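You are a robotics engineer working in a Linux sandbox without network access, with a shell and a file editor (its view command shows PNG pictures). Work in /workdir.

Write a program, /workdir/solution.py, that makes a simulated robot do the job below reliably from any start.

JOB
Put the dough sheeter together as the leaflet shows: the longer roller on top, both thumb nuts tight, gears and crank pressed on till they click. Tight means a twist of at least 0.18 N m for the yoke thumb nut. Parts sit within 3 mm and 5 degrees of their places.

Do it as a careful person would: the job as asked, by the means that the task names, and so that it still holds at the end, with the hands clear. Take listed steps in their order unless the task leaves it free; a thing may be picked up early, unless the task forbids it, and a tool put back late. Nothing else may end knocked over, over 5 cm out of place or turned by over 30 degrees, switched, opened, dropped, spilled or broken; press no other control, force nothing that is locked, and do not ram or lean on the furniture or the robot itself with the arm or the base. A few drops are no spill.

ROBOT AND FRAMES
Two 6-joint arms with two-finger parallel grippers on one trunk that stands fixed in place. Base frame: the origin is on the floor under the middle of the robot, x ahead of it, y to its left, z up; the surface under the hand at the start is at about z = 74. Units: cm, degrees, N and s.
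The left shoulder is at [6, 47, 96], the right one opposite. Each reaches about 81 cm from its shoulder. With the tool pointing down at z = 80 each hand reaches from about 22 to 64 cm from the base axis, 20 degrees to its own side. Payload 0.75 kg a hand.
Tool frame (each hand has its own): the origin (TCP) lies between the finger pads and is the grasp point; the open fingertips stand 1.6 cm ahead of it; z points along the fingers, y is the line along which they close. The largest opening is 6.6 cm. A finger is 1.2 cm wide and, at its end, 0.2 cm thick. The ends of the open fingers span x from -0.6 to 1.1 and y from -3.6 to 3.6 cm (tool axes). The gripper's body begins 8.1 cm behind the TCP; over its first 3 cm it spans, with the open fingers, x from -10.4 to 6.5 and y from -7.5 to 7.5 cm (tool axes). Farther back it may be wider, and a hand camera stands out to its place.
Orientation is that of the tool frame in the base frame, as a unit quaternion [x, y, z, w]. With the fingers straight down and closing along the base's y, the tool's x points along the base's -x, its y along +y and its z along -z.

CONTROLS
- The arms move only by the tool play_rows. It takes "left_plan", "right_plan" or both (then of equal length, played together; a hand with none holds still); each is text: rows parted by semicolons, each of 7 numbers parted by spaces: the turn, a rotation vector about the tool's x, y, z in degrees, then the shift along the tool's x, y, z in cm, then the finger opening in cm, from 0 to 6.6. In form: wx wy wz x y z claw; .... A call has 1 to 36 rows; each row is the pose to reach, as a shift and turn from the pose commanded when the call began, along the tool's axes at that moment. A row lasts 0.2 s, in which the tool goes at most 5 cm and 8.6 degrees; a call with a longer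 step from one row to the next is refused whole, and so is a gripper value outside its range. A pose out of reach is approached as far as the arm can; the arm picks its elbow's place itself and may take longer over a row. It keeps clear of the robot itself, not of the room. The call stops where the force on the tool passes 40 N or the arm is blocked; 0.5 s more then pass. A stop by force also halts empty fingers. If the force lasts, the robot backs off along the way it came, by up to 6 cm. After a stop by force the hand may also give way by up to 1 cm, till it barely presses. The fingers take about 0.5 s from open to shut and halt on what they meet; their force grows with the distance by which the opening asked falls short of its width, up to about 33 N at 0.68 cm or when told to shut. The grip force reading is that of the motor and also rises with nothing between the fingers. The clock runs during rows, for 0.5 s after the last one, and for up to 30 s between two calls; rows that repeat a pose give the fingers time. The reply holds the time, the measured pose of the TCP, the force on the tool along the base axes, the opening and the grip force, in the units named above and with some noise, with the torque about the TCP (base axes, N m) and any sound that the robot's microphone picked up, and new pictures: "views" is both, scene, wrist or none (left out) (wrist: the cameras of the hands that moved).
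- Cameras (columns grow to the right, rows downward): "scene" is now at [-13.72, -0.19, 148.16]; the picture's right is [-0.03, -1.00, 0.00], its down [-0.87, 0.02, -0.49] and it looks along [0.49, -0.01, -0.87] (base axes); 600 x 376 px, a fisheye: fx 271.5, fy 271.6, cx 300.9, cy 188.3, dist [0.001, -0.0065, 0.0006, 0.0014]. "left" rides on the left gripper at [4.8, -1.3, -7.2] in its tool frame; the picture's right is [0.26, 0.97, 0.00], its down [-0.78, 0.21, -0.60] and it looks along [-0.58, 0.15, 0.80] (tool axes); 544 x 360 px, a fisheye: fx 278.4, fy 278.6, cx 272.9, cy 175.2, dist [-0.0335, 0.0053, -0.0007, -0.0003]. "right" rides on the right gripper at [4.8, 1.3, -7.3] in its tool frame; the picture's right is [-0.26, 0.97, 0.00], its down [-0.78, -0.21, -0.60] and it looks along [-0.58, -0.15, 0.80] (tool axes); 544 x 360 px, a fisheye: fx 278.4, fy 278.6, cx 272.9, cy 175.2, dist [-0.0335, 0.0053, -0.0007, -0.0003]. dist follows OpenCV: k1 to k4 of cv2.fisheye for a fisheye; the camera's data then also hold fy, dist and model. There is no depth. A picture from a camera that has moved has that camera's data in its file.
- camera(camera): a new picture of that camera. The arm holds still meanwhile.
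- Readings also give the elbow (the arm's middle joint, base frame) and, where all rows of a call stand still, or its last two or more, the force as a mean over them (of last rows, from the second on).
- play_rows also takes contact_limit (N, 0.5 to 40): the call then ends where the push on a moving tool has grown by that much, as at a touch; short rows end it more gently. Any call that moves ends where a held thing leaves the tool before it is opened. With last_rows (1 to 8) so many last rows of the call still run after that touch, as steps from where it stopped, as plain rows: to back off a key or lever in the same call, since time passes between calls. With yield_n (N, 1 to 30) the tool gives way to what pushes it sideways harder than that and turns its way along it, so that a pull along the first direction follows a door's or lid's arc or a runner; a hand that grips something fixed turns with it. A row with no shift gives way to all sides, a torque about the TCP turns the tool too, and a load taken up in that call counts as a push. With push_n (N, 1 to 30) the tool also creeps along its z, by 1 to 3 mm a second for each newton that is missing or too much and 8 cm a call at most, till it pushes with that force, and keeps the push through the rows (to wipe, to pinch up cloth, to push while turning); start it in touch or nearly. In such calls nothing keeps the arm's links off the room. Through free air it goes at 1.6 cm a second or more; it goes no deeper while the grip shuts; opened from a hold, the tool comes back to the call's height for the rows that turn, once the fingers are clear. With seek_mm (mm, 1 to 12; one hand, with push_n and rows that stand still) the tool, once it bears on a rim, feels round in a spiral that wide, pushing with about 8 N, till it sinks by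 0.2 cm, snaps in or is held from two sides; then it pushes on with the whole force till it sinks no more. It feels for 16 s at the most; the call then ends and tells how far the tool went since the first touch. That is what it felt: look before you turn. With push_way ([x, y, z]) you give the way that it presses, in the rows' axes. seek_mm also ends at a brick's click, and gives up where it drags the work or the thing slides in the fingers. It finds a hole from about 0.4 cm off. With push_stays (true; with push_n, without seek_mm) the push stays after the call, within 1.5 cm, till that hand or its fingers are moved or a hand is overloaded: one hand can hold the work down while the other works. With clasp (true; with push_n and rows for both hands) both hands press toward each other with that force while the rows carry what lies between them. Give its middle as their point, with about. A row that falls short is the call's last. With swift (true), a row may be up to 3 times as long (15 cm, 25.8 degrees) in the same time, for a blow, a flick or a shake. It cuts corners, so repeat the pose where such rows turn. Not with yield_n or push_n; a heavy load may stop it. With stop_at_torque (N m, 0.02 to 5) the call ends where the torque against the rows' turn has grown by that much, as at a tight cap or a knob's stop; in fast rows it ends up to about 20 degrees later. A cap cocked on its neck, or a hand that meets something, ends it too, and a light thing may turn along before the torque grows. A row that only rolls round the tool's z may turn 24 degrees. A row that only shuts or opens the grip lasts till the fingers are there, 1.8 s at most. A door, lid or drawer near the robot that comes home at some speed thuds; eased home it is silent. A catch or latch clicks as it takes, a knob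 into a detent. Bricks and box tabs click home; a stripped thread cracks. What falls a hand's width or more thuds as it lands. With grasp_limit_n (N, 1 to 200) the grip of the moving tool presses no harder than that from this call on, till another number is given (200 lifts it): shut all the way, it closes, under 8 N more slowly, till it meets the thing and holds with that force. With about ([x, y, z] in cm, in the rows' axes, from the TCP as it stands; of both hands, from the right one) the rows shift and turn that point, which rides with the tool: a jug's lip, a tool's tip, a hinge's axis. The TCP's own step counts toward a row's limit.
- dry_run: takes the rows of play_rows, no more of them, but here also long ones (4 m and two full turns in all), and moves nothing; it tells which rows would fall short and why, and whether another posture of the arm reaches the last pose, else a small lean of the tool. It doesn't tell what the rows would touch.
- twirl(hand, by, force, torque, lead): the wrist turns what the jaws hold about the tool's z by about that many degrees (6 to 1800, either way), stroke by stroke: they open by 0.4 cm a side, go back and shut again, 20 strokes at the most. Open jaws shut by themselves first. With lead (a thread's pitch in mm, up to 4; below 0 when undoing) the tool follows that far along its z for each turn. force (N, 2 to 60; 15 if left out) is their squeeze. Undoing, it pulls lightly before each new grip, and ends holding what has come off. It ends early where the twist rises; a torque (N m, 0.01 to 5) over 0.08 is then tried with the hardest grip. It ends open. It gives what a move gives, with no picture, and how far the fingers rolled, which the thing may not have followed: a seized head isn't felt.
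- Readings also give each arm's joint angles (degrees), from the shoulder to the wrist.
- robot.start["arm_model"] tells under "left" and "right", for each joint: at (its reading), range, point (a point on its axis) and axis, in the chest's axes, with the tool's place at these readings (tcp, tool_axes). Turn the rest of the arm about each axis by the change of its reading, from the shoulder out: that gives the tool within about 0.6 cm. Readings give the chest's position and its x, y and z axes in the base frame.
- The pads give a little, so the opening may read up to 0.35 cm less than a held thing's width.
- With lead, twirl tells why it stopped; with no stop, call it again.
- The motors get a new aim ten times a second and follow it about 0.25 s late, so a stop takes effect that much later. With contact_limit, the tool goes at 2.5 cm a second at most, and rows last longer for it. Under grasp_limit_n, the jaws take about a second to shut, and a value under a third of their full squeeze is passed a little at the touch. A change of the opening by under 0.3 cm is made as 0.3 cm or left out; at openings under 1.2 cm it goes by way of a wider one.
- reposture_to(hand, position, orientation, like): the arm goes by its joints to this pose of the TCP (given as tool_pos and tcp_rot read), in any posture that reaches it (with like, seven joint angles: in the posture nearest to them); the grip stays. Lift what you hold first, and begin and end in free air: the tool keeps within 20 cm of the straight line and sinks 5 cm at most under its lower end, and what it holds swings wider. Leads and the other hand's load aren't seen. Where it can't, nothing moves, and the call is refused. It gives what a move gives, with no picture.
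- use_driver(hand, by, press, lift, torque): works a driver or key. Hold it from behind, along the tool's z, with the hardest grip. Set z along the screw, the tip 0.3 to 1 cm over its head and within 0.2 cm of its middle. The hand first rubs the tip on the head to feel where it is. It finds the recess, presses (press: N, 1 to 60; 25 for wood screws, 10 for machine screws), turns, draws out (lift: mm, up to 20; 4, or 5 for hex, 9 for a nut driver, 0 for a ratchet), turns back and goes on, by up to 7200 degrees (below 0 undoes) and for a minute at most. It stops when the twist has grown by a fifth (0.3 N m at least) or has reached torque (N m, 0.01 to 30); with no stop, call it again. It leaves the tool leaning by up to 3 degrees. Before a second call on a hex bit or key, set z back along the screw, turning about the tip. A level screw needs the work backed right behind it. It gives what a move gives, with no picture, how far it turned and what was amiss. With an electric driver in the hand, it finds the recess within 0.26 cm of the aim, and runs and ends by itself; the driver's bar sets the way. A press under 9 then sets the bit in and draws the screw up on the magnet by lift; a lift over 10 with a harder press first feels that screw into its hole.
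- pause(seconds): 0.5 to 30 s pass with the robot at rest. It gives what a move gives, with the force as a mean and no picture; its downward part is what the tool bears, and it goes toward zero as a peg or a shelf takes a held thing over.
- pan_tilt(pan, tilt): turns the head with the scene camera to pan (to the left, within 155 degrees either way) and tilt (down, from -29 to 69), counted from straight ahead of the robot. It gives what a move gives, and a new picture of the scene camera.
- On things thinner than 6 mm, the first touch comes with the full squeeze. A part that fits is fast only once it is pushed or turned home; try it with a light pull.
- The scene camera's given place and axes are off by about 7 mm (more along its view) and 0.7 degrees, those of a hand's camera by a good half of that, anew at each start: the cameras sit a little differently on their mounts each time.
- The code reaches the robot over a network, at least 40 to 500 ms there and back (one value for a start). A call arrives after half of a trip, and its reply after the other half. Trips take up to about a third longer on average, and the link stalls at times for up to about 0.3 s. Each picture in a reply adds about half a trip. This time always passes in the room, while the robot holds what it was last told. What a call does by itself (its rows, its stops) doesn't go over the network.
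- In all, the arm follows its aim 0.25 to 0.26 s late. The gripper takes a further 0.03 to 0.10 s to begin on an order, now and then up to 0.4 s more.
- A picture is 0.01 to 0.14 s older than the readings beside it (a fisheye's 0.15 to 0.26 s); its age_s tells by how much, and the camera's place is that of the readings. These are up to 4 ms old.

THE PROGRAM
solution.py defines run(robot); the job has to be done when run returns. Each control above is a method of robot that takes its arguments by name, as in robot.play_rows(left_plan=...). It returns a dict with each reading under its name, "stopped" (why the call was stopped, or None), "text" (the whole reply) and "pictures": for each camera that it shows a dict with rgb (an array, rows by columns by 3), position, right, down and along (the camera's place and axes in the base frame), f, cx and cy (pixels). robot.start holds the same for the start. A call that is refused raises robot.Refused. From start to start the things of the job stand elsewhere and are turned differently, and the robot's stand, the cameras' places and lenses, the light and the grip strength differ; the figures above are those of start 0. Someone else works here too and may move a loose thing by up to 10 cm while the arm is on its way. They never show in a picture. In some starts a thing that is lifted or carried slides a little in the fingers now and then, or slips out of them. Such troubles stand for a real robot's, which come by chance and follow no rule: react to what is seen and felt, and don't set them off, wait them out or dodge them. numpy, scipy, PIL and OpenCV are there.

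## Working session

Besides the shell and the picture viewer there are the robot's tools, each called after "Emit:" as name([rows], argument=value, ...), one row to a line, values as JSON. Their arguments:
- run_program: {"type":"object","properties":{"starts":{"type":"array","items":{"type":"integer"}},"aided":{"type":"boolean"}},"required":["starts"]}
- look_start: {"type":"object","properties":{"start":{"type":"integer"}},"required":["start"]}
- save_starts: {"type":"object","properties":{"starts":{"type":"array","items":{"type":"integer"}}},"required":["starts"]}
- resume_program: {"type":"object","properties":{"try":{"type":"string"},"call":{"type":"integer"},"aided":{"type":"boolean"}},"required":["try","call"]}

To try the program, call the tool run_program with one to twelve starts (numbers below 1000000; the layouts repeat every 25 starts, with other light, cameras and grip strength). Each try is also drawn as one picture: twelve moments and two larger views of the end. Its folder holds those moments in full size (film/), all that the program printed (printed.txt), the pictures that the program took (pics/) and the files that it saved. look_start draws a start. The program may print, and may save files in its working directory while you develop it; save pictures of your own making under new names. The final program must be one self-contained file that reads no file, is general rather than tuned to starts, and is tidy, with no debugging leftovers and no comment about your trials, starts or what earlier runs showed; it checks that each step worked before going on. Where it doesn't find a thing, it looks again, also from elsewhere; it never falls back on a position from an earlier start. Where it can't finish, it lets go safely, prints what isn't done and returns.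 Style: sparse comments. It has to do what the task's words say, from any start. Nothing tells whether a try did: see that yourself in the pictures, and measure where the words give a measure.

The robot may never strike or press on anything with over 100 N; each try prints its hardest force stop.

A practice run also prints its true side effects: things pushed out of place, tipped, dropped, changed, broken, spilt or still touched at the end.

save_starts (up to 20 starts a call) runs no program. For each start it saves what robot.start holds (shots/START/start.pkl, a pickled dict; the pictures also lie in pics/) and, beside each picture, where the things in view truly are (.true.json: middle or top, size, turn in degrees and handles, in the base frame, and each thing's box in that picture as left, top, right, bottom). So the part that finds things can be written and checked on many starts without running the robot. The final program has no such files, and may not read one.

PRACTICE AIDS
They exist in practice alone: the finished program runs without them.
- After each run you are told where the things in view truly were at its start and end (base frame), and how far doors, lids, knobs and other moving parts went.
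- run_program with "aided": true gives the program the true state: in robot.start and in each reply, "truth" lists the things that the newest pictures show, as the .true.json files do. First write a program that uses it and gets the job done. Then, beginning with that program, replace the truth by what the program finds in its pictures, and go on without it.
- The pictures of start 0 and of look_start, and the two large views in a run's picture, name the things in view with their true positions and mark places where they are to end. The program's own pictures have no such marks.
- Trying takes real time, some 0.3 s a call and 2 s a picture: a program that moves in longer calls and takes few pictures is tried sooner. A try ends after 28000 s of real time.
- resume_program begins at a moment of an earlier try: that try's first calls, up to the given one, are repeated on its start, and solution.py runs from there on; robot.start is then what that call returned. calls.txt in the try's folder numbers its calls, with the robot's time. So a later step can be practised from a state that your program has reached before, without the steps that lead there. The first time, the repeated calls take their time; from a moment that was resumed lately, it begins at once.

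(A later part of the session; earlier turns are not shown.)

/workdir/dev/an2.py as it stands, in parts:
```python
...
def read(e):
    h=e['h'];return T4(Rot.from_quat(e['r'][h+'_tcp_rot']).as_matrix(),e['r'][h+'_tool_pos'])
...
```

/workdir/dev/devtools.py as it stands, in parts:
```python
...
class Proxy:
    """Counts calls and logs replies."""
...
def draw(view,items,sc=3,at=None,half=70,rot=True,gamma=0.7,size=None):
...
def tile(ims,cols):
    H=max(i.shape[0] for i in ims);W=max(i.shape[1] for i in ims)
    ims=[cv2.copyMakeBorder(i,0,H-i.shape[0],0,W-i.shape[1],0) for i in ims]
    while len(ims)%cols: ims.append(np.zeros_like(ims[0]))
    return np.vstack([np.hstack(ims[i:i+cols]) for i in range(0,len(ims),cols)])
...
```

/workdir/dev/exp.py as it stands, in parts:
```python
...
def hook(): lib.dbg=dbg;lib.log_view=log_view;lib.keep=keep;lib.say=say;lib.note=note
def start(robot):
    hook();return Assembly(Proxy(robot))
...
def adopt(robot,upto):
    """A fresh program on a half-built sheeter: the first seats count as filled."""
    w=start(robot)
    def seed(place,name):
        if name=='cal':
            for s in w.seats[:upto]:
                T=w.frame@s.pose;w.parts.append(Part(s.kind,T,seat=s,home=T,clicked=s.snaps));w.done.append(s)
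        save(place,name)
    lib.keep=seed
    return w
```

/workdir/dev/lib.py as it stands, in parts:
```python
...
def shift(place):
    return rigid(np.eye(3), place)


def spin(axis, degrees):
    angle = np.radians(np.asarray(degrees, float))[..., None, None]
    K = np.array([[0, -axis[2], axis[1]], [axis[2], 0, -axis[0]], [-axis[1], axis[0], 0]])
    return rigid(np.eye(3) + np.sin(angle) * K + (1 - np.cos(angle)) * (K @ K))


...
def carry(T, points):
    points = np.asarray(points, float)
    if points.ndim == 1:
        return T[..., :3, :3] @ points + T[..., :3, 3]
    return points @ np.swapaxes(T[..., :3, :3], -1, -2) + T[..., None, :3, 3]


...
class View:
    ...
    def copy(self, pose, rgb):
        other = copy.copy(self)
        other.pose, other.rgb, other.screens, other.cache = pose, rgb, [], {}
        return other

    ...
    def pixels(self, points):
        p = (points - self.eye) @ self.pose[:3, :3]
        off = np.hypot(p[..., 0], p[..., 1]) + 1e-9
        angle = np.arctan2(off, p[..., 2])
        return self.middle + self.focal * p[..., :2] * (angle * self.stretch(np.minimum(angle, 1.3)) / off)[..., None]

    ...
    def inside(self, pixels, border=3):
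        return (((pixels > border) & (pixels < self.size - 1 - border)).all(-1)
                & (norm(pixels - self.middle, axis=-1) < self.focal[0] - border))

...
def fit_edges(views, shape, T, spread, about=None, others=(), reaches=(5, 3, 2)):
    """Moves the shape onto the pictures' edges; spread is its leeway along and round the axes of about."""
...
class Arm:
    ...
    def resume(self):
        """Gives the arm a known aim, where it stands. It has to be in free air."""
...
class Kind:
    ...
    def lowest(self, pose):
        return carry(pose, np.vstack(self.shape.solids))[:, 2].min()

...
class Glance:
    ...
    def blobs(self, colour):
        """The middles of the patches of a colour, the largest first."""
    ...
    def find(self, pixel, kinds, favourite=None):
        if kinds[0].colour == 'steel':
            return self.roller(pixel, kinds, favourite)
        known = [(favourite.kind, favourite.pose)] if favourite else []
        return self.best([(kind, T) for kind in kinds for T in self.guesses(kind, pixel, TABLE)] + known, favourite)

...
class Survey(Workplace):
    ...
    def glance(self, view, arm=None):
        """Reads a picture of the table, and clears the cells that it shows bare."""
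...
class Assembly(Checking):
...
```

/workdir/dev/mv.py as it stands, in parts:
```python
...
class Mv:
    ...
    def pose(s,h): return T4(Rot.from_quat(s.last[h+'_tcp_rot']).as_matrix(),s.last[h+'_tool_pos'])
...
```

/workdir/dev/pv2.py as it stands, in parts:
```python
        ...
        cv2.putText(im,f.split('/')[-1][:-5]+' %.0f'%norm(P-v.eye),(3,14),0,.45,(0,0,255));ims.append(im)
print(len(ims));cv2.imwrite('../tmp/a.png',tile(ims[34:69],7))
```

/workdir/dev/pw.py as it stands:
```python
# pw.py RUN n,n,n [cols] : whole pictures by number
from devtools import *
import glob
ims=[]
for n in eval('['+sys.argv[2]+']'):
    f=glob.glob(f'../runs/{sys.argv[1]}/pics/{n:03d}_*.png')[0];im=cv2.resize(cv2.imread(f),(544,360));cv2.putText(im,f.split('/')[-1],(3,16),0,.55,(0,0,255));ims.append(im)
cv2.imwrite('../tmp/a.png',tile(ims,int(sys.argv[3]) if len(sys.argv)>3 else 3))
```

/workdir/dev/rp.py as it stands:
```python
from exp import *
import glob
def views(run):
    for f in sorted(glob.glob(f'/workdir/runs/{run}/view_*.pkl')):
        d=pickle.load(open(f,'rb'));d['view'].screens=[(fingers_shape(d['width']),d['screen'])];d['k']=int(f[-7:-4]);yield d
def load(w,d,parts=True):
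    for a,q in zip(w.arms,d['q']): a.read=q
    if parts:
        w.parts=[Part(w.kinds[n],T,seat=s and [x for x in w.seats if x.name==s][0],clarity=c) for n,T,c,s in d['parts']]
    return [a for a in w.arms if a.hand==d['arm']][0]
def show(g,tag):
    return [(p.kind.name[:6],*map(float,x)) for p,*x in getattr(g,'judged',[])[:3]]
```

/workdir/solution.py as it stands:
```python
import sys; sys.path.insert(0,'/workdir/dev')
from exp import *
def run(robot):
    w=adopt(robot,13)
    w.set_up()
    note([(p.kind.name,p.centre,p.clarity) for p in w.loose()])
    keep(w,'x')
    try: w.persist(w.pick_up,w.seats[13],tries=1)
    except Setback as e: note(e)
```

```bash
cd /workdir; cat src/40_arm.py
```

```text
# ---------------------------------------------------------------- the arms

OPEN = 6.6
PARKED = np.array([-5, -35, 122, 0, 80, 0.0])
# How far the joints give to weight (degrees per N m) and to friction (degrees, and more per N m).
SAG = np.array([0, 0.135, 0.15, 0.5, 0.3, 0])
STICK = np.array([0.13, 0.35, 0.25, 0.17, 0.2, 0.25])
STICK_LOADED = np.array([0, 0.05, 0.06, 0, 0, 0])
GIVE = np.array([0.97, 0.15, 0.2, 0.75, 0.5, 2])
SCATTER = np.array([0.05, 0.12, 0.15, 0.12, 0.12, 0.15])


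class Stopped(Setback):
    pass


class Arm:
    """One arm. Its readings are off by constant joint offsets, which the calibration finds."""

    def __init__(self, robot, hand, side):
        self.robot, self.hand, self.side = robot, hand, side
        self.nominal = Chain(side, shift(robot.start['chest position']) @ shift([6, -47 * side, 0]))
        self.chain = self.nominal
        self.offsets = np.zeros(6)
        axes = [[-0.2562 * side, 0.9666, 0], [-0.776, -0.2057 * side, -0.5962], [-0.5762, -0.1528 * side, 0.8029]]
        self.design_mount = self.mount = twist(untwist(rigid(np.transpose(axes), [4.84, 1.27 * side, -7.26])))
        self.opening, self.load = OPEN, 0.0
        self.learned = np.zeros((2, 6))
        self.finger_shapes, self.sounds = {}, []
        self.lens = View(robot.start['pictures'][hand])
        self.note(robot.start)
        self.aim, self.lost = None, True
        self.way_out = None

    def note(self, reply):
        """Takes in a reply; the joint angles are sharpened with the other rounded readings."""
        self.reply = reply
        self.sounds += re.findall(r'^heard: (.*)', reply.get('text', ''), re.M)
        q = np.delete(np.array(self.reading('joint angles'), float), 2)
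        tool = self.nominal.tool(q)
        turn = Rotation.from_quat(self.reading('tcp_rot')) * Rotation.from_matrix(tool[:3, :3]).inv()
        miss = np.r_[self.reading('tool_pos') - tool[:3, 3], turn.as_rotvec(degrees=True)]
        noise = np.repeat([0.012, 0.05], 3)
        A = self.nominal.jacobian(q) / noise[:, None]
        self.read = q + np.linalg.solve(A.T @ A + np.eye(6) / 0.035 ** 2, A.T @ (miss / noise))

    def reading(self, name):
        return np.array(self.reply[f'{self.hand}_{name}'])

    @property
    def q(self):
        return self.read + self.offsets

    @property
    def tool(self):
        return self.chain.tool(self.q)

    @property
    def width(self):
        return float(self.reading('width'))

    def fingers(self):
        gap = round(self.width, 2)
        if gap not in self.finger_shapes:
            self.finger_shapes = {gap: fingers_shape(gap)}
        return self.finger_shapes[gap]

    def look(self):
        picture = self.robot.camera(camera=self.hand)['pictures'][self.hand]
        return View(picture, self.tool @ self.mount, [(self.fingers(), self.tool)])

    def reposed(self, read, view):
        """An earlier picture, placed by the present calibration."""
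        tool = self.chain.tool(read + self.offsets)
        view.pose, view.screens = tool @ self.mount, [(view.screens[0][0], tool)]
        return view

    def lead(self, q, way):
        """How far the aim has to run ahead of joints that move one way (+1 or -1)."""
        torques = self.chain.weight_torques(q, self.load)
        return (way * (STICK + STICK_LOADED * np.abs(torques)) - SAG * torques
                + np.where(way > 0, self.learned[1], self.learned[0]))

    def slack_aim(self):
        """The aim that leaves the arm where it stands, with no pull on its friction."""
        return self.read + (self.lead(self.q, np.ones(6)) + self.lead(self.q, -np.ones(6))) / 2

    def resume(self):
        """Gives the arm a known aim, where it stands. It has to be in free air."""
        aim = self.slack_aim()
        T = self.nominal.tool(aim)
        self.note(self.robot.reposture_to(
            hand=self.hand, position=T[:3, 3].tolist(), like=np.insert(aim, 2, 0).tolist(),
            orientation=Rotation.from_matrix(T[:3, :3]).as_quat().tolist()))
        self.aim, self.lost = aim, False

    def send(self, steps, **options):
        """Plays poses relative to the present aim."""
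        rows = ';'.join(' '.join(f'{v:.4f}' for v in (*d[3:], *d[:3], self.opening)) for d in untwist(steps))
        self.note(self.robot.play_rows(**{f'{self.hand}_plan': rows}, **options))
        return self.reply['stopped'] or ('a pose is out of reach' if 'out of reach' in self.reply['text'] else None)

    def play(self, aims, **options):
        """Plays aims for the joints, with more rows between those that lie too far apart."""
        aims = np.vstack([self.aim, aims])
        T = self.nominal.tool(aims)
        d = untwist(inverse(T[:-1]) @ T[1:])
        turns = np.abs(np.diff(aims, axis=0))
        parts = np.where(turns[:, :5].any(1), np.maximum(norm(d[:, :3], axis=1) / 4.7, norm(d[:, 3:], axis=1) / 8.2), turns[:, 5] / 23)
        rows = np.vstack([np.linspace(a, b, int(n) + 2)[1:] for a, b, n in zip(aims, aims[1:], parts)])
        for batch in np.array_split(rows, -(-len(rows) // 36)):
            stopped = self.send(inverse(self.nominal.tool(self.aim)) @ self.nominal.tool(batch), **options)
            self.aim = self.read.copy() if stopped else batch[-1]
            if stopped:
                self.lost = True
                raise Stopped(f'the {self.hand} arm stopped: {stopped}')

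    def follow(self, path, pace=3.5, rest=0, extra=0.0, **options):
        """Follows joint angles at pace (cm a row), with the aim led by what weight and friction take."""
        path = np.vstack([self.q, path])
        T = self.chain.tool(path)
        d = untwist(inverse(T[:-1]) @ T[1:])
        cost = np.max([norm(d[:, :3], axis=1), norm(d[:, 3:], axis=1) / 2.1, np.abs(np.diff(path, axis=0)).max(1) / 3], 0)
        clock = np.r_[0, np.cumsum(cost / pace + 1e-9)]
        rows = int(clock[-1] + min(clock[-1], 1.5)) + 1
        speed = np.minimum(1, (np.minimum(np.arange(rows), np.arange(rows)[::-1]) + 1) / 2.5)
        times = np.r_[0, np.cumsum(speed)] / speed.sum() * clock[-1]
        path = np.column_stack([np.interp(times, clock, angles) for angles in path.T])
        leads = self.lead(path, 1), self.lead(path, -1)
        lead, anchor, way, aims = self.aim - self.read, path[0], np.zeros(6), []
        for k in range(1, len(path)):
            moves = np.abs(path[k] - anchor) > 0.03
            way = np.where(moves, np.sign(path[k] - anchor), way)
            anchor = np.where(moves, path[k], anchor)
            wanted = np.where(moves, np.where(way > 0, leads[0][k], leads[1][k]) + extra, lead)
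            if k == 1 and np.abs(wanted - lead).max() > 0.5:
                aims.append(path[0] - self.offsets + lead + 0.75 * (wanted - lead))
            lead = wanted
            aims.append(anchor - self.offsets + lead)
        self.play(aims + aims[-1:] * rest, **options)
        return way

    def learn(self, goal, way):
        miss = np.clip(goal - self.q, -0.5, 0.5)
        self.learned += 0.2 * miss * [way < 0, way > 0]

    def settle(self, goal, tolerance, axes=np.eye(3), point=TIP, tries=6):
        """Nudges joints until a point of the tool is within tolerance (shift and turn, along axes) of its goal."""
        extra = np.zeros((2, 6))
        for _ in range(tries):
            tool = self.tool
            turn = untwist(goal @ inverse(tool))[3:]
            miss = np.r_[(carry(goal, point) - carry(tool, point)) @ axes, turn @ axes] / tolerance
            if np.abs(miss).max() < 1:
                return True
            J = self.chain.jacobian(self.q)
            J = np.r_[axes.T @ (J[:3] + np.radians(np.cross(J[3:].T, tool[:3, :3] @ point)).T), axes.T @ J[3:]]
            J /= np.asarray(tolerance)[:, None]
            choices = []
            for used in lattice(*[[0, 1]] * 6)[1:]:
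                A = J * used
                step = np.linalg.solve(A.T @ A + 0.3 * np.eye(6), A.T @ miss)
                step[np.abs(step) < 0.035] = 0
                noise = ((J * SCATTER * (step != 0)) ** 2).sum()
                choices.append((((J @ step - miss) ** 2).sum() + 0.3 * noise + 1e3 * (not step.any()), step))
            step = min(choices, key=lambda choice: choice[0])[1]
            wanted = self.q + step
            way = self.follow([wanted], extra=np.where(step > 0, extra[1], extra[0]))
            extra += np.clip(wanted - self.q, -0.6, 0.6) * [way < 0, way > 0]
        return False

    def slide(self, goal, pace=1.5, **options):
        """Moves the tool straight to a pose."""
        path = self.chain.joints(glide(self.tool, goal))
        if slack(path).min() < -4 or np.abs(np.diff(np.vstack([self.q, path]), axis=0)).max() > 25:
            raise Setback(f'the {self.hand} arm cannot go straight there')
        return path[-1], self.follow(path, pace, **options)

    def back_out(self, pace=1.2):
        """Leaves a tight spot by the way that was noted on going in."""
        self.slide(self.way_out, pace, rest=2)
        if norm((self.tool - self.way_out)[:3, 3]) > 2.5:
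            raise Setback(f'the {self.hand} hand is caught')
        self.way_out = None

    def push(self, force, at):
        """Presses from where the arm stands with a force (N, base axes) through a point. Returns the force felt.

        A hard push ends as a blocked arm, but only after it has come to its full force.
        """
        J = self.chain.jacobian(self.q)
        moment = np.cross(at - self.tool[:3, 3], force) / 100
        try:
            self.play([self.slack_aim() + GIVE * (np.degrees(J[:3]).T @ force / 100 + J[3:].T @ moment)] * 4)
        except Stopped as stop:
            if 'left the tool' in str(stop):
                raise
            return force
        return -self.reading('mean force')

    def heard(self, *words):
        return any(word in sound for sound in self.sounds for word in words)

    def grip(self, opening, force=200):
        self.opening = float(np.clip(opening, 0, OPEN))
        if self.send(np.array([EYE]), grasp_limit_n=force):
            self.aim, self.lost = self.read.copy(), True
```

```bash
cd /workdir/dev; python - <<'EOF'
s=open('exp.py').read()
s=s.replace('''    w=start(robot)
    def seed''','''    p=Proxy(robot);r=dict(p.pause(seconds=0.5));r['pictures']={h:p.camera(camera=h)['pictures'][h] for h in ('left','right')}
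    r.setdefault('chest position',[0,0,96]);p.start=r;hook();w=Assembly(p)
    def seed''')
open('exp.py','w').write(s)
EOF
```

```text
(no output)
```

Emit:
resume_program(try="059_start172", call=553)

```text
start 172: the program ran to its end; ended at 1907 s after 135 calls; force stops 0; side effects: none; picture: runs/061_start172/film.png
truly, at the start (base frame, cm): brass bottom bearing middle [24.1, -4.6, 74.7], turned -77.0 degrees; brass bottom bearing middle [53.6, -6.3, 74.7], turned 92.0 degrees; white middle bearing middle [24.2, 7.0, 75.9], turned 173.0 degrees; white middle bearing middle [27.2, 40.1, 75.9], turned 120.0 degrees; black top bearing middle [30.7, 21.5, 75.7], turned -77.0 degrees; black top bearing middle [30.3, 0.2, 75.7], turned 44.0 degrees; lower sheeter roller middle [43.9, 35.4, 76.6], turned -33.0 degrees; upper sheeter roller middle [49.9, 30.6, 76.6], turned 147.0 degrees; green sheeter yoke middle [36.3, -25.5, 74.5], turned -20.0 degrees; green sheeter yoke middle [30.4, -45.4, 74.5], turned 146.0 degrees; yoke thumb nut middle [41.5, -16.2, 74.6], turned 108.0 degrees; white sheeter gear middle [50.1, -14.8, 75.1], turned -139.0 degrees; red sheeter gear middle [32.3, -16.7, 75.1], turned 107.0 degrees; sheeter crank middle [42.3, -39.5, 75.0], turned -108.0 degrees; roller rest middle [47.6, 34.1, 74.7], turned -123.0 degrees
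truly, at the end (base frame, cm): lower sheeter roller middle [40.0, -0.9, 81.6], turned 0.0 degrees; upper sheeter roller middle [40.0, -1.8, 85.3], turned 0.0 degrees; green sheeter yoke middle [40.0, 7.4, 89.3], turned -90.0 degrees; green sheeter yoke middle [40.0, -7.3, 89.3], turned -90.0 degrees; yoke thumb nut middle [37.3, -7.4, 90.4], turned 43.0 degrees; yoke thumb nut middle [37.3, 7.4, 90.4], turned 52.0 degrees; white sheeter gear middle [40.0, -9.7, 81.6], turned 0.0 degrees; red sheeter gear middle [21.2, -10.9, 75.5], turned -50.0 degrees; sheeter crank middle [42.3, -39.5, 75.0], turned -108.0 degrees; roller rest middle [47.6, 34.1, 74.7], turned -123.0 degrees; dough sheeter leaflet middle [75.4, -12.4, 87.3], turned -85.0 degrees
[('red gear', array([ 21.07, -10.65,  75.5 ]), np.float64(4.281220810425122)), ('crank', array([ 42.34, -39.18,  75.01]), np.float64(5.716662029559571)), ('roller rest', array([47.11, 34.51, 74.75]), np.float64(6.270368397324446))]
SETBACK red gear no red gear was found call 135
no red gear was found
```

```bash
cd /workdir; cat runs/061_start172/log.txt | cut -c1-220 | head -60; cp tmp/final_v2.py solution.py
```

```text
== checkpoint cal after call 61
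[('red gear', array([ 21.07, -10.65,  75.5 ]), np.float64(4.281220810425122)), ('crank', array([ 42.34, -39.18,  75.01]), np.float64(5.716662029559571)), ('roller rest', array([47.11, 34.51, 74.75]), np.float64(6.2703683
== checkpoint x after call 70
red gear cost 26.94 right relay [ 21.07 -10.65  75.5 ] t 1691.2 call 70
  [view 26 table]
  hover None None 15
SETBACK red gear no red gear was found call 135
no red gear was found
```

```bash
cd /workdir/dev; cat > e172.py <<'EOF'
from rp import *
w=resume('061_start172/ck_x.pkl',None)
lib.say=lambda *a:None;lib.log_view=lambda *a:None;lib.spy=lambda *a:None
print(w.top[:6,55:62].astype(int),w.times_shown[:6],w.times_plain[:6])
ims=[]
P=np.array([21.07,-10.65,75.5])
for d in views('061_start172'):
    v=d['view']
    if d['k']<20 or not v.inside(v.pixels(P),10): continue
    arm=load(w,d);g=w.glance(v,arm)
    K=w.kinds['red gear']
    fav=[p for p in w.parts if p.kind is K]
    f=g.find(v.pixels(P),[K],fav[0] if fav and d['target'] else None)
    print(d['k'],round(norm(P-v.eye)),f and f.centre,[(np.round(p.centre,1),np.round(p.pose[2,2],2),*map(float,x)) for p,*x in g.judged[:3]],len(list(g.blobs('red'))))
    vv=copy.copy(v);vv.rgb=(v.rgb*(0.5+0.5*g.free[...,None])).astype(np.uint8)
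    ims.append(draw(vv,[(K.shape,g.judged[0][0].pose)],at=P,half=70,size=350))
cv2.imwrite('../tmp/a.png',tile(ims,4))
EOF
timeout 500 python e172.py
```

```text
[[1 1 1 1 1 1 1]
 [1 1 1 1 1 1 1]
 [1 1 1 1 1 1 1]
 [1 1 1 1 1 1 1]
 [1 1 1 1 1 1 1]
 [1 1 1 1 1 1 1]] [320. 369. 439. 501. 556. 563.] [294. 339. 412. 486. 535. 539.]
20 27 None [(array([ 20.7, -10.5,  75.5]), np.float64(-0.67), 1.4, 0.4, 0.79, 0.96), (array([ 21.3, -11. ,  76.1]), np.float64(-0.0), 1.32, 0.33, 0.8, 0.96), (array([ 21.4, -10.6,  76.1]), np.float64(0.0), 1.28, 0.3, 0.73, 0.97)] 1
21 31 None [(array([ 21. , -10.6,  75.5]), np.float64(-0.67), 1.46, 0.49, 0.74, 0.99), (array([ 21.5, -10.3,  75.5]), np.float64(-0.67), 1.4, 0.4, 0.79, 0.99), (array([ 20.8, -10.4,  75.5]), np.float64(-0.67), 1.39, 0.39, 0.8, 0.99)] 1
24 46 None [] 0Traceback (most recent call last):
  File "/workdir/dev/e172.py", line 16, in <module>
    ims.append(draw(vv,[(K.shape,g.judged[0][0].pose)],at=P,half=70,size=350))
                                 ~~~~~~~~^^^
IndexError: list index out of range
```

View /workdir/tmp/a.png

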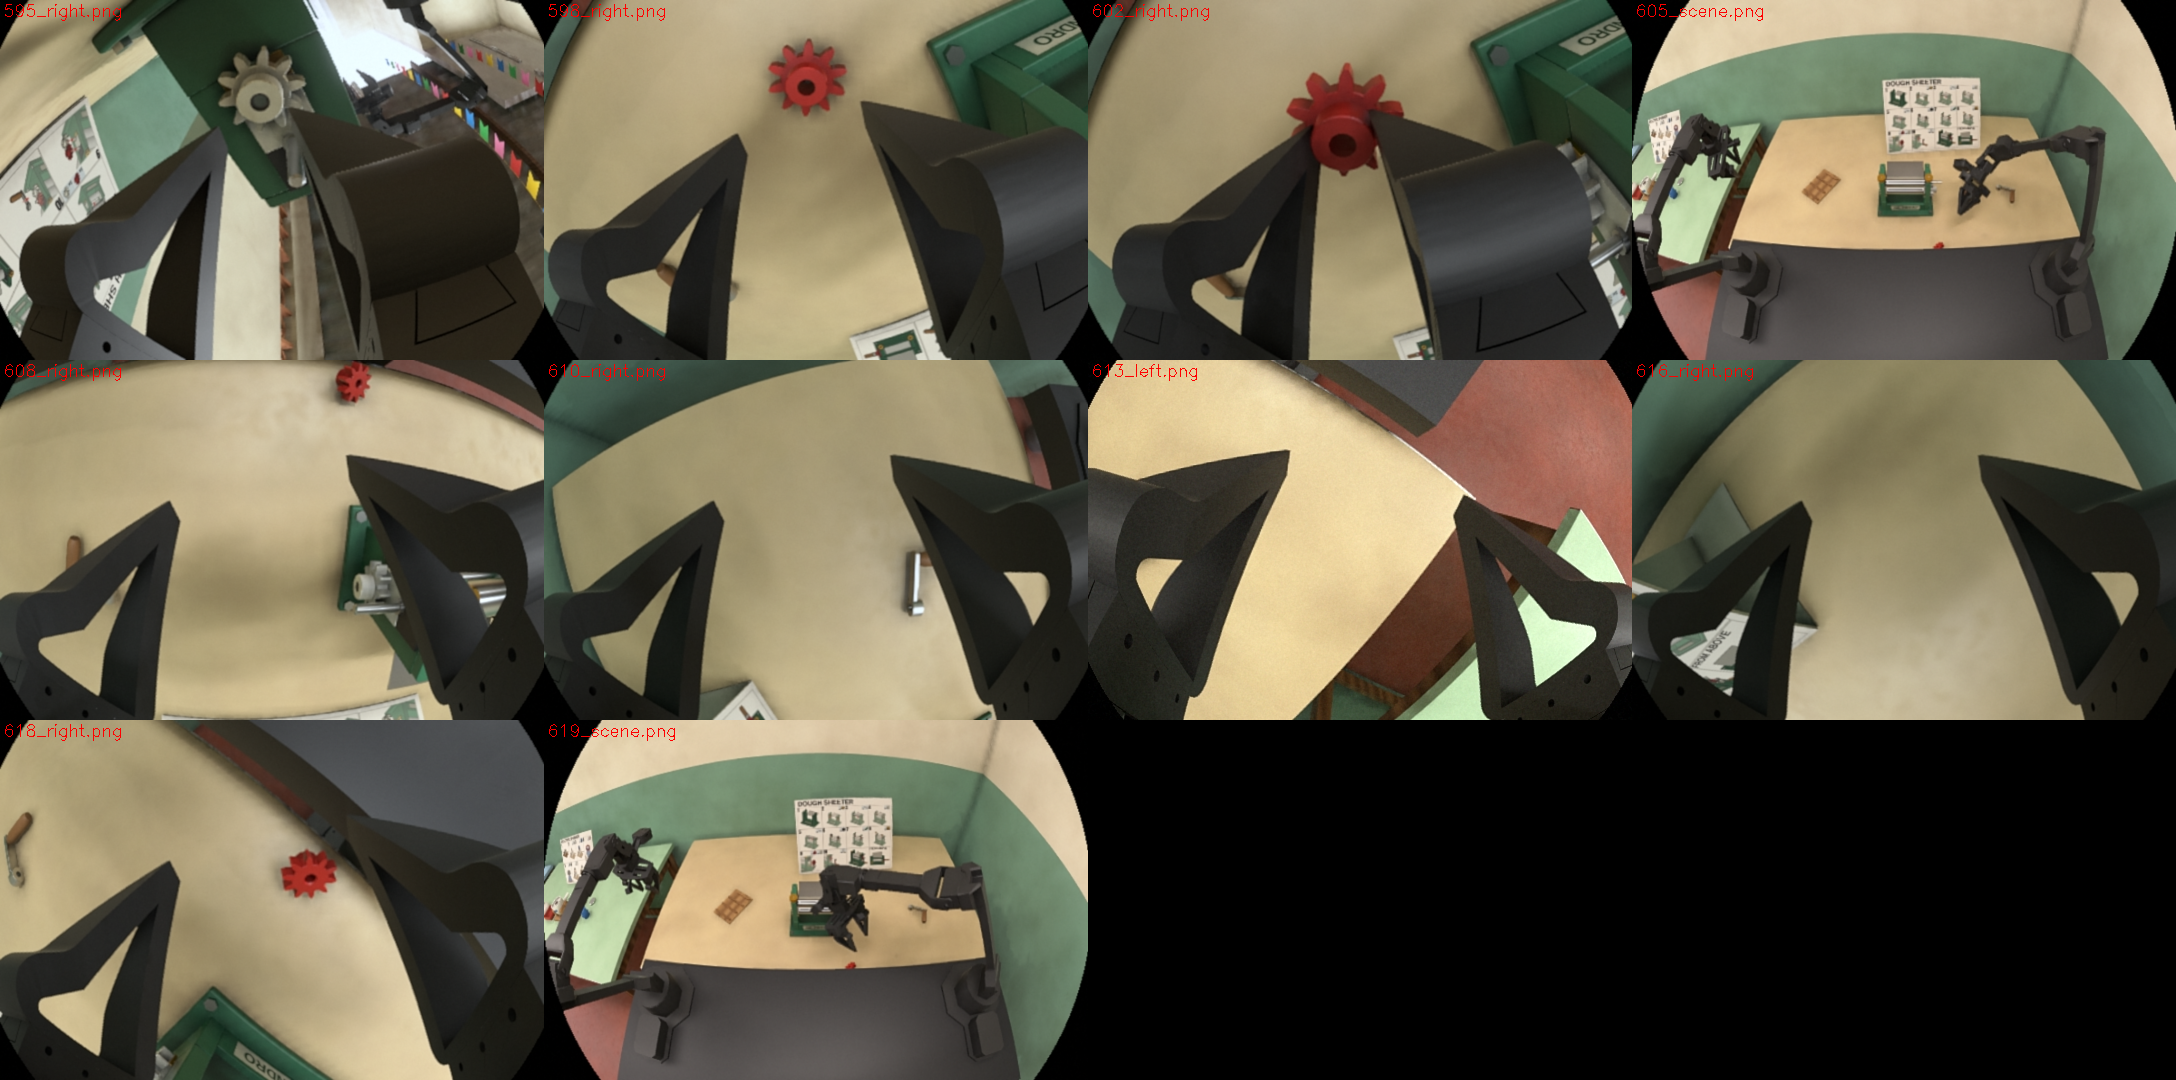

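```bash
cd /workdir/dev; sed -i 's/^    vv=copy.copy(v)/    if not g.judged: continue\n    vv=copy.copy(v)/' e172.py; timeout 500 python e172.py | cut -c1-260; grep -n "def gear_shape" -A16 ../src/20_shapes.py; cat ../src/30_sight.py | sed -n '95,184p'
```

```text
[[1 1 1 1 1 1 1]
 [1 1 1 1 1 1 1]
 [1 1 1 1 1 1 1]
 [1 1 1 1 1 1 1]
 [1 1 1 1 1 1 1]
 [1 1 1 1 1 1 1]] [320. 369. 439. 501. 556. 563.] [294. 339. 412. 486. 535. 539.]
20 27 None [(array([ 20.7, -10.5,  75.5]), np.float64(-0.67), 1.4, 0.4, 0.79, 0.96), (array([ 21.3, -11. ,  76.1]), np.float64(-0.0), 1.32, 0.33, 0.8, 0.96), (array([ 21.4, -10.6,  76.1]), np.float64(0.0), 1.28, 0.3, 0.73, 0.97)] 1
21 31 None [(array([ 21. , -10.6,  75.5]), np.float64(-0.67), 1.46, 0.49, 0.74, 0.99), (array([ 21.5, -10.3,  75.5]), np.float64(-0.67), 1.4, 0.4, 0.79, 0.99), (array([ 20.8, -10.4,  75.5]), np.float64(-0.67), 1.39, 0.39, 0.8, 0.99)] 1
24 46 None [] 0
26 15 None [(array([ 21.2, -10.8,  75.5]), np.float64(-0.67), 1.48, 0.4, 0.8, 0.89), (array([ 21.2, -10.8,  75.5]), np.float64(-0.67), 1.47, 0.4, 0.8, 0.89), (array([ 20.9, -10.5,  75.5]), np.float64(-0.67), 1.4, 0.42, 0.79, 0.89)] 1
27 26 None [(array([ 21.2, -10.8,  75.5]), np.float64(-0.67), 1.43, 0.43, 0.76, 0.89), (array([ 20.8, -10.8,  76.1]), np.float64(-0.0), 1.25, 0.3, 0.8, 0.82), (array([ 21.1, -10.1,  75.5]), np.float64(-0.67), 1.25, 0.28, 0.64, 0.93)] 1
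38 23 None [(array([ 21.1, -10.8,  75.5]), np.float64(-0.67), 1.5, 0.5, 0.83, 0.91), (array([ 20.8, -10.5,  75.5]), np.float64(-0.67), 1.42, 0.44, 0.8, 0.89), (array([ 21.2, -10.4,  75.1]), np.float64(-1.0), 1.4, 0.42, 0.84, 0.9)] 1
147:def gear_shape():
148-    tooth = prism([(x, s * y) for s in SIDES for x, y in ((1.2, 0.26), (1.75, 0.26), (2.17, 0.1))], (0, 0.95))
149-    return Shape([drum(1.03, (0.95, 2.2)), drum(1.45, (0, 0.95), n=20)] + [carry(spin(Z, 36 * k), tooth) for k in range(10)],
150-                 [hole(0.4, 2.2), hole(0.4, 0, facing=-1)])
151-
152-
153-BARREL, JOURNAL = 6.2, 8.75
154-
155-
156-def roller_shape(end):
157-    return Shape([drum(1.8, (-BARREL, BARREL)), drum(0.6, (BARREL, JOURNAL), n=16), drum(0.6, (-JOURNAL, -BARREL), n=16),
158-                  drum(0.39, (JOURNAL, end), n=16)], step=0.25)
159-
160-
161-def rest_shape():
162-    rails = [block((s * x - 0.35, s * x + 0.35), (-4.5, 4.5), (0.8, 1.5)) for s in SIDES for x in (2.1, 5.7)]
163-    return Shape([block((-7, 7), (-4.95, 4.95), (0, 0.8))] + rails, step=0.4)
        i, points = i[shown], points[shown]
        pixels = self.pixels(points)
        rate = np.stack([self.pixels(points + 1e-3 * axis) - pixels for axis in np.eye(3)], 2) * 1e3
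        along = np.einsum('nij,nj->ni', rate, shape.along[i] @ T[:3, :3].T)
        normals = unit(along[:, ::-1] * [1, -1])
        weights = np.minimum(1, norm(along, axis=1) * shape.length[i] / 3)
        return points, pixels, normals, np.einsum('ni,nij->nj', normals, rate), weights

    def edges_across(self, pixels, normals, reach):
        """Offsets and strengths of the four best edges along each normal."""
        steps = np.arange(-reach - 1, reach + 1.1, 0.5)
        tangents = normals[:, ::-1] * [1, -1]
        across = along = 0
        for aside in (-1.2, 0, 1.2):
            at = ((pixels + aside * tangents)[:, None] + steps[:, None] * normals[:, None]).astype(np.float32)
            gx, gy = (cv2.remap(g, at, None, cv2.INTER_CUBIC) / 3 for g in self.gradients())
            across = across + gx * normals[:, 0, None, None] + gy * normals[:, 1, None, None]
            along = along + gx * tangents[:, 0, None, None] + gy * tangents[:, 1, None, None]
        across, along = (across ** 2).sum(2), (along ** 2).sum(2)
        size = np.sqrt(across)
        a, b, c = size[:, :-2], size[:, 1:-1], size[:, 2:]
        strength = across / (across + 8) * (across / (across + along + 1e-6)) ** 3
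        strength = np.where((b > a) & (b >= c), strength[:, 1:-1], 0)
        offsets = steps[1:-1] + 0.25 * np.clip((a - c) / (a - 2 * b + c - 1e-9), -1, 1)
        best = np.argsort(-strength * np.exp(-0.5 * (offsets / reach) ** 2), axis=1)[:, :4]
        return np.take_along_axis(offsets, best, 1), np.take_along_axis(strength, best, 1)


@dataclass
class Fit:
    pose: np.ndarray
    information: np.ndarray
    quality: float
    support: float


def fit_edges(views, shape, T, spread, about=None, others=(), reaches=(5, 3, 2)):
    """Moves the shape onto the pictures' edges; spread is its leeway along and round the axes of about."""
    about = T @ shift(shape.centre) if about is None else about
    local, spread = inverse(about) @ T, np.maximum(spread, 1e-3)
    moved = np.zeros(6)
    for reach in reaches:
        found = []
        for view in views:
            points, pixels, normals, rate, weights = view.edges(shape, about @ twist(moved) @ local, others)
            if len(points):
                rate = rate @ about[:3, :3]
                levers = carry(inverse(about), points) - moved[:3]
                found.append((np.c_[rate, np.radians(np.cross(levers, rate))], weights * (1 - 0.75 * view.burnt(pixels)),
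                              *view.edges_across(pixels, normals, reach + 1)))
        if not found:
            return Fit(T, np.zeros((6, 6)), 0, 0)
        A, weights, offsets, strengths = map(np.concatenate, zip(*found))

        def pull(step, width):
            share = strengths * np.exp(-0.5 * ((offsets - (A @ step)[:, None]) / width) ** 2)
            total = share.sum(1)
            return (share * offsets).sum(1) / (total + 1e-9), weights * total / (total + 0.25)

        step = np.zeros(6)
        for width in np.geomspace(0.6 * reach, max(0.7, 0.25 * reach), 8):
            wanted, trust = pull(step, width)
            weighted = A.T * (0.3 * trust / width ** 2)
            information = weighted @ A
            step = np.linalg.solve(information + np.diag(spread ** -2), weighted @ wanted - moved / spread ** 2)
        moved = untwist(shift(moved[:3]) @ twist(step) @ twist(np.r_[0, 0, 0, moved[3:]]))
    support = pull(step, 1.0)[1].sum()
    return Fit(twist(untwist(about @ twist(moved) @ local)), information, support / (weights.sum() + 1), support)


def rank_moves(view, shape, T, moves, others=(), spread=5, keep=3):
    """The few of many small moves that lay the shape best on the picture's edges, all unlike."""
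    points, _, normals, _, weights = view.edges(shape, T, others)
    some = np.flatnonzero(weights > 0.3)
    some = some[::max(1, len(some) // 200)]
    if not len(some):
        return [T]
    way = np.round(np.arctan2(normals[some, 1], normals[some, 0]) / np.pi * 12).astype(int) % 12
    scores = []
    for batch in np.array_split(moves, len(moves) // 500 + 1):
        u, v = np.clip(view.pixels(carry(batch, points[some])).round(), 0, view.size - 1).astype(int).T
        scores.append(view.edge_maps(spread)[way[:, None], v, u].mean(0))
    scores = np.concatenate(scores)
    marks = view.pixels(carry(moves, points[some[::max(1, len(some) // 10)]]))
    best = []
    for _ in range(keep):
        i = scores.argmax()
        best.append(moves[i] @ T)
        scores[norm(marks - marks[i], axis=2).mean(1) < 1.5 * spread] = -1
    return best
```

View /workdir/tmp/a.png

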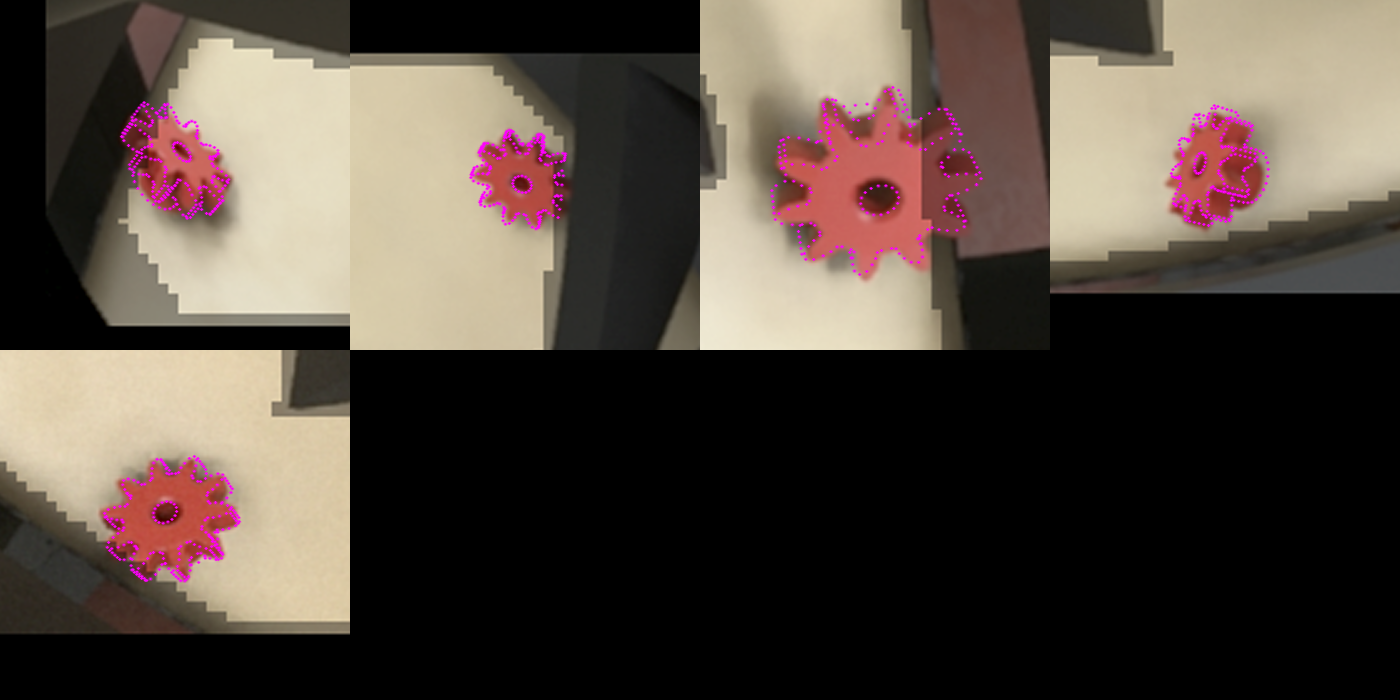

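```bash
cd /workdir/dev; cat > e172b.py <<'EOF'
from rp import *
w=resume('061_start172/ck_x.pkl',None)
lib.say=lambda *a:None;lib.log_view=lambda *a:None;lib.spy=lambda *a:None
P=np.array([21.07,-10.65,75.5]);K=w.kinds['red gear']
T=[p for p in w.parts if p.kind is K][0].pose
vs=[d['view'] for d in views('061_start172') if d['view'].inside(d['view'].pixels(P),25) and norm(P-d['view'].eye)<35]
print(len(vs))
for a in (0,):
    f=fit_edges(vs,K.shape,T,[.3,.3,.3,8,8,8],shift(P),(),(5,4,3,2))
    print(f.quality,np.degrees(np.arccos(f.pose[2,2])),K.lowest(f.pose),carry(f.pose,K.shape.centre), np.degrees(np.arctan2(f.pose[2,0],f.pose[2,1])))
for v in vs:
    g=fit_edges([v],K.shape,f.pose,[.3,.3,.2,5,5,6],shift(P),(),(4,3,2))
    h=fit_edges([v],K.shape,f.pose,[.3,.3,.01,.15,.15,6],shift(P),(),(5,3,2))
    print(round(norm(P-v.eye)),round(g.quality,2),round(h.quality,2),np.degrees(np.arccos(g.pose[2,2])),K.lowest(g.pose))
for a in range(120,145,2):
    T=spin(X,a);print(a,[round(float(carry(T,s)[:,2].min()),3) for s in K.shape.solids[:1]],round(min(float(carry(T,s)[:,2].min()) for s in K.shape.solids[2:]),3))
EOF
timeout 500 python e172b.py
```

```text
6
0.566826478093999 133.48700517805597 73.8876538127348 [ 20.96 -10.66  75.4 ] -15.407594068439543
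33 0.61 0.59 138.41248971873608 73.81715967206911
27 0.58 0.58 133.66620063790538 73.94702046700232
31 0.58 0.58 133.83705443758168 73.78781157979098
15 0.65 0.65 133.6741041510297 73.86131147434399
26 0.61 0.6 133.3503678151717 73.75282851186019
23 0.62 0.62 134.08753422568202 73.89266702740534
120 [-1.996] -2.289
122 [-2.043] -2.28
124 [-2.088] -2.268
126 [-2.13] -2.253
128 [-2.17] -2.236
130 [-2.207] -2.215
132 [-2.241] -2.192
134 [-2.272] -2.167
136 [-2.301] -2.138
138 [-2.327] -2.108
140 [-2.35] -2.074
142 [-2.37] -2.038
144 [-2.388] -2.0
```

```bash
cd /workdir/dev; cat ../runs/059_start173/printed.txt; sed -n '325,420p' ../runs/059_start173/calls.txt | cut -c1-100 | paste - - - - ; ls ../runs/059_start173/pics | grep png | awk -F_ '$1>=340' | paste -s; python pw.py 059_start173 $(ls ../runs/059_start173/pics | grep png | awk -F_ '$1>=360 {printf "%d,", $1}' | cut -d, -f1-16) 4
```

```text
Stopped, since the yoke cannot be reached. Not done: left yoke, right yoke, left thumb nut, right thumb nut, white gear, red gear, crank.
325 886.1 s play_rows	326 890.8 s play_rows	327 890.9 s camera	328 894.8 s play_rows
329 896.4 s play_rows	330 898.8 s play_rows	331 898.9 s camera	332 904.0 s play_rows
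333 904.1 s camera	334 906.0 s play_rows	335 907.0 s play_rows	336 907.8 s play_rows
337 908.8 s play_rows	338 910.6 s play_rows	339 911.9 s play_rows	340 913.5 s play_rows
341 914.9 s play_rows	342 915.9 s play_rows	343 918.5 s play_rows	344 918.6 s camera
345 923.9 s play_rows	346 928.1 s play_rows	347 928.2 s camera	348 932.0 s play_rows
349 933.0 s play_rows	350 935.4 s play_rows	351 935.5 s camera	352 943.0 s play_rows
353 944.0 s play_rows	354 945.1 s pan_tilt	355 946.8 s reposture_to	356 949.0 s play_rows
357 949.1 s camera	358 983.1 s play_rows		
340_scene.png	344_right.png	350_left.png	353_left.png	361_left.png	367_left.png	371_right.png	375_right.png	378_right.png	389_right.png	392_right.png	396_right.png	399_scene.png	402_right.png
```

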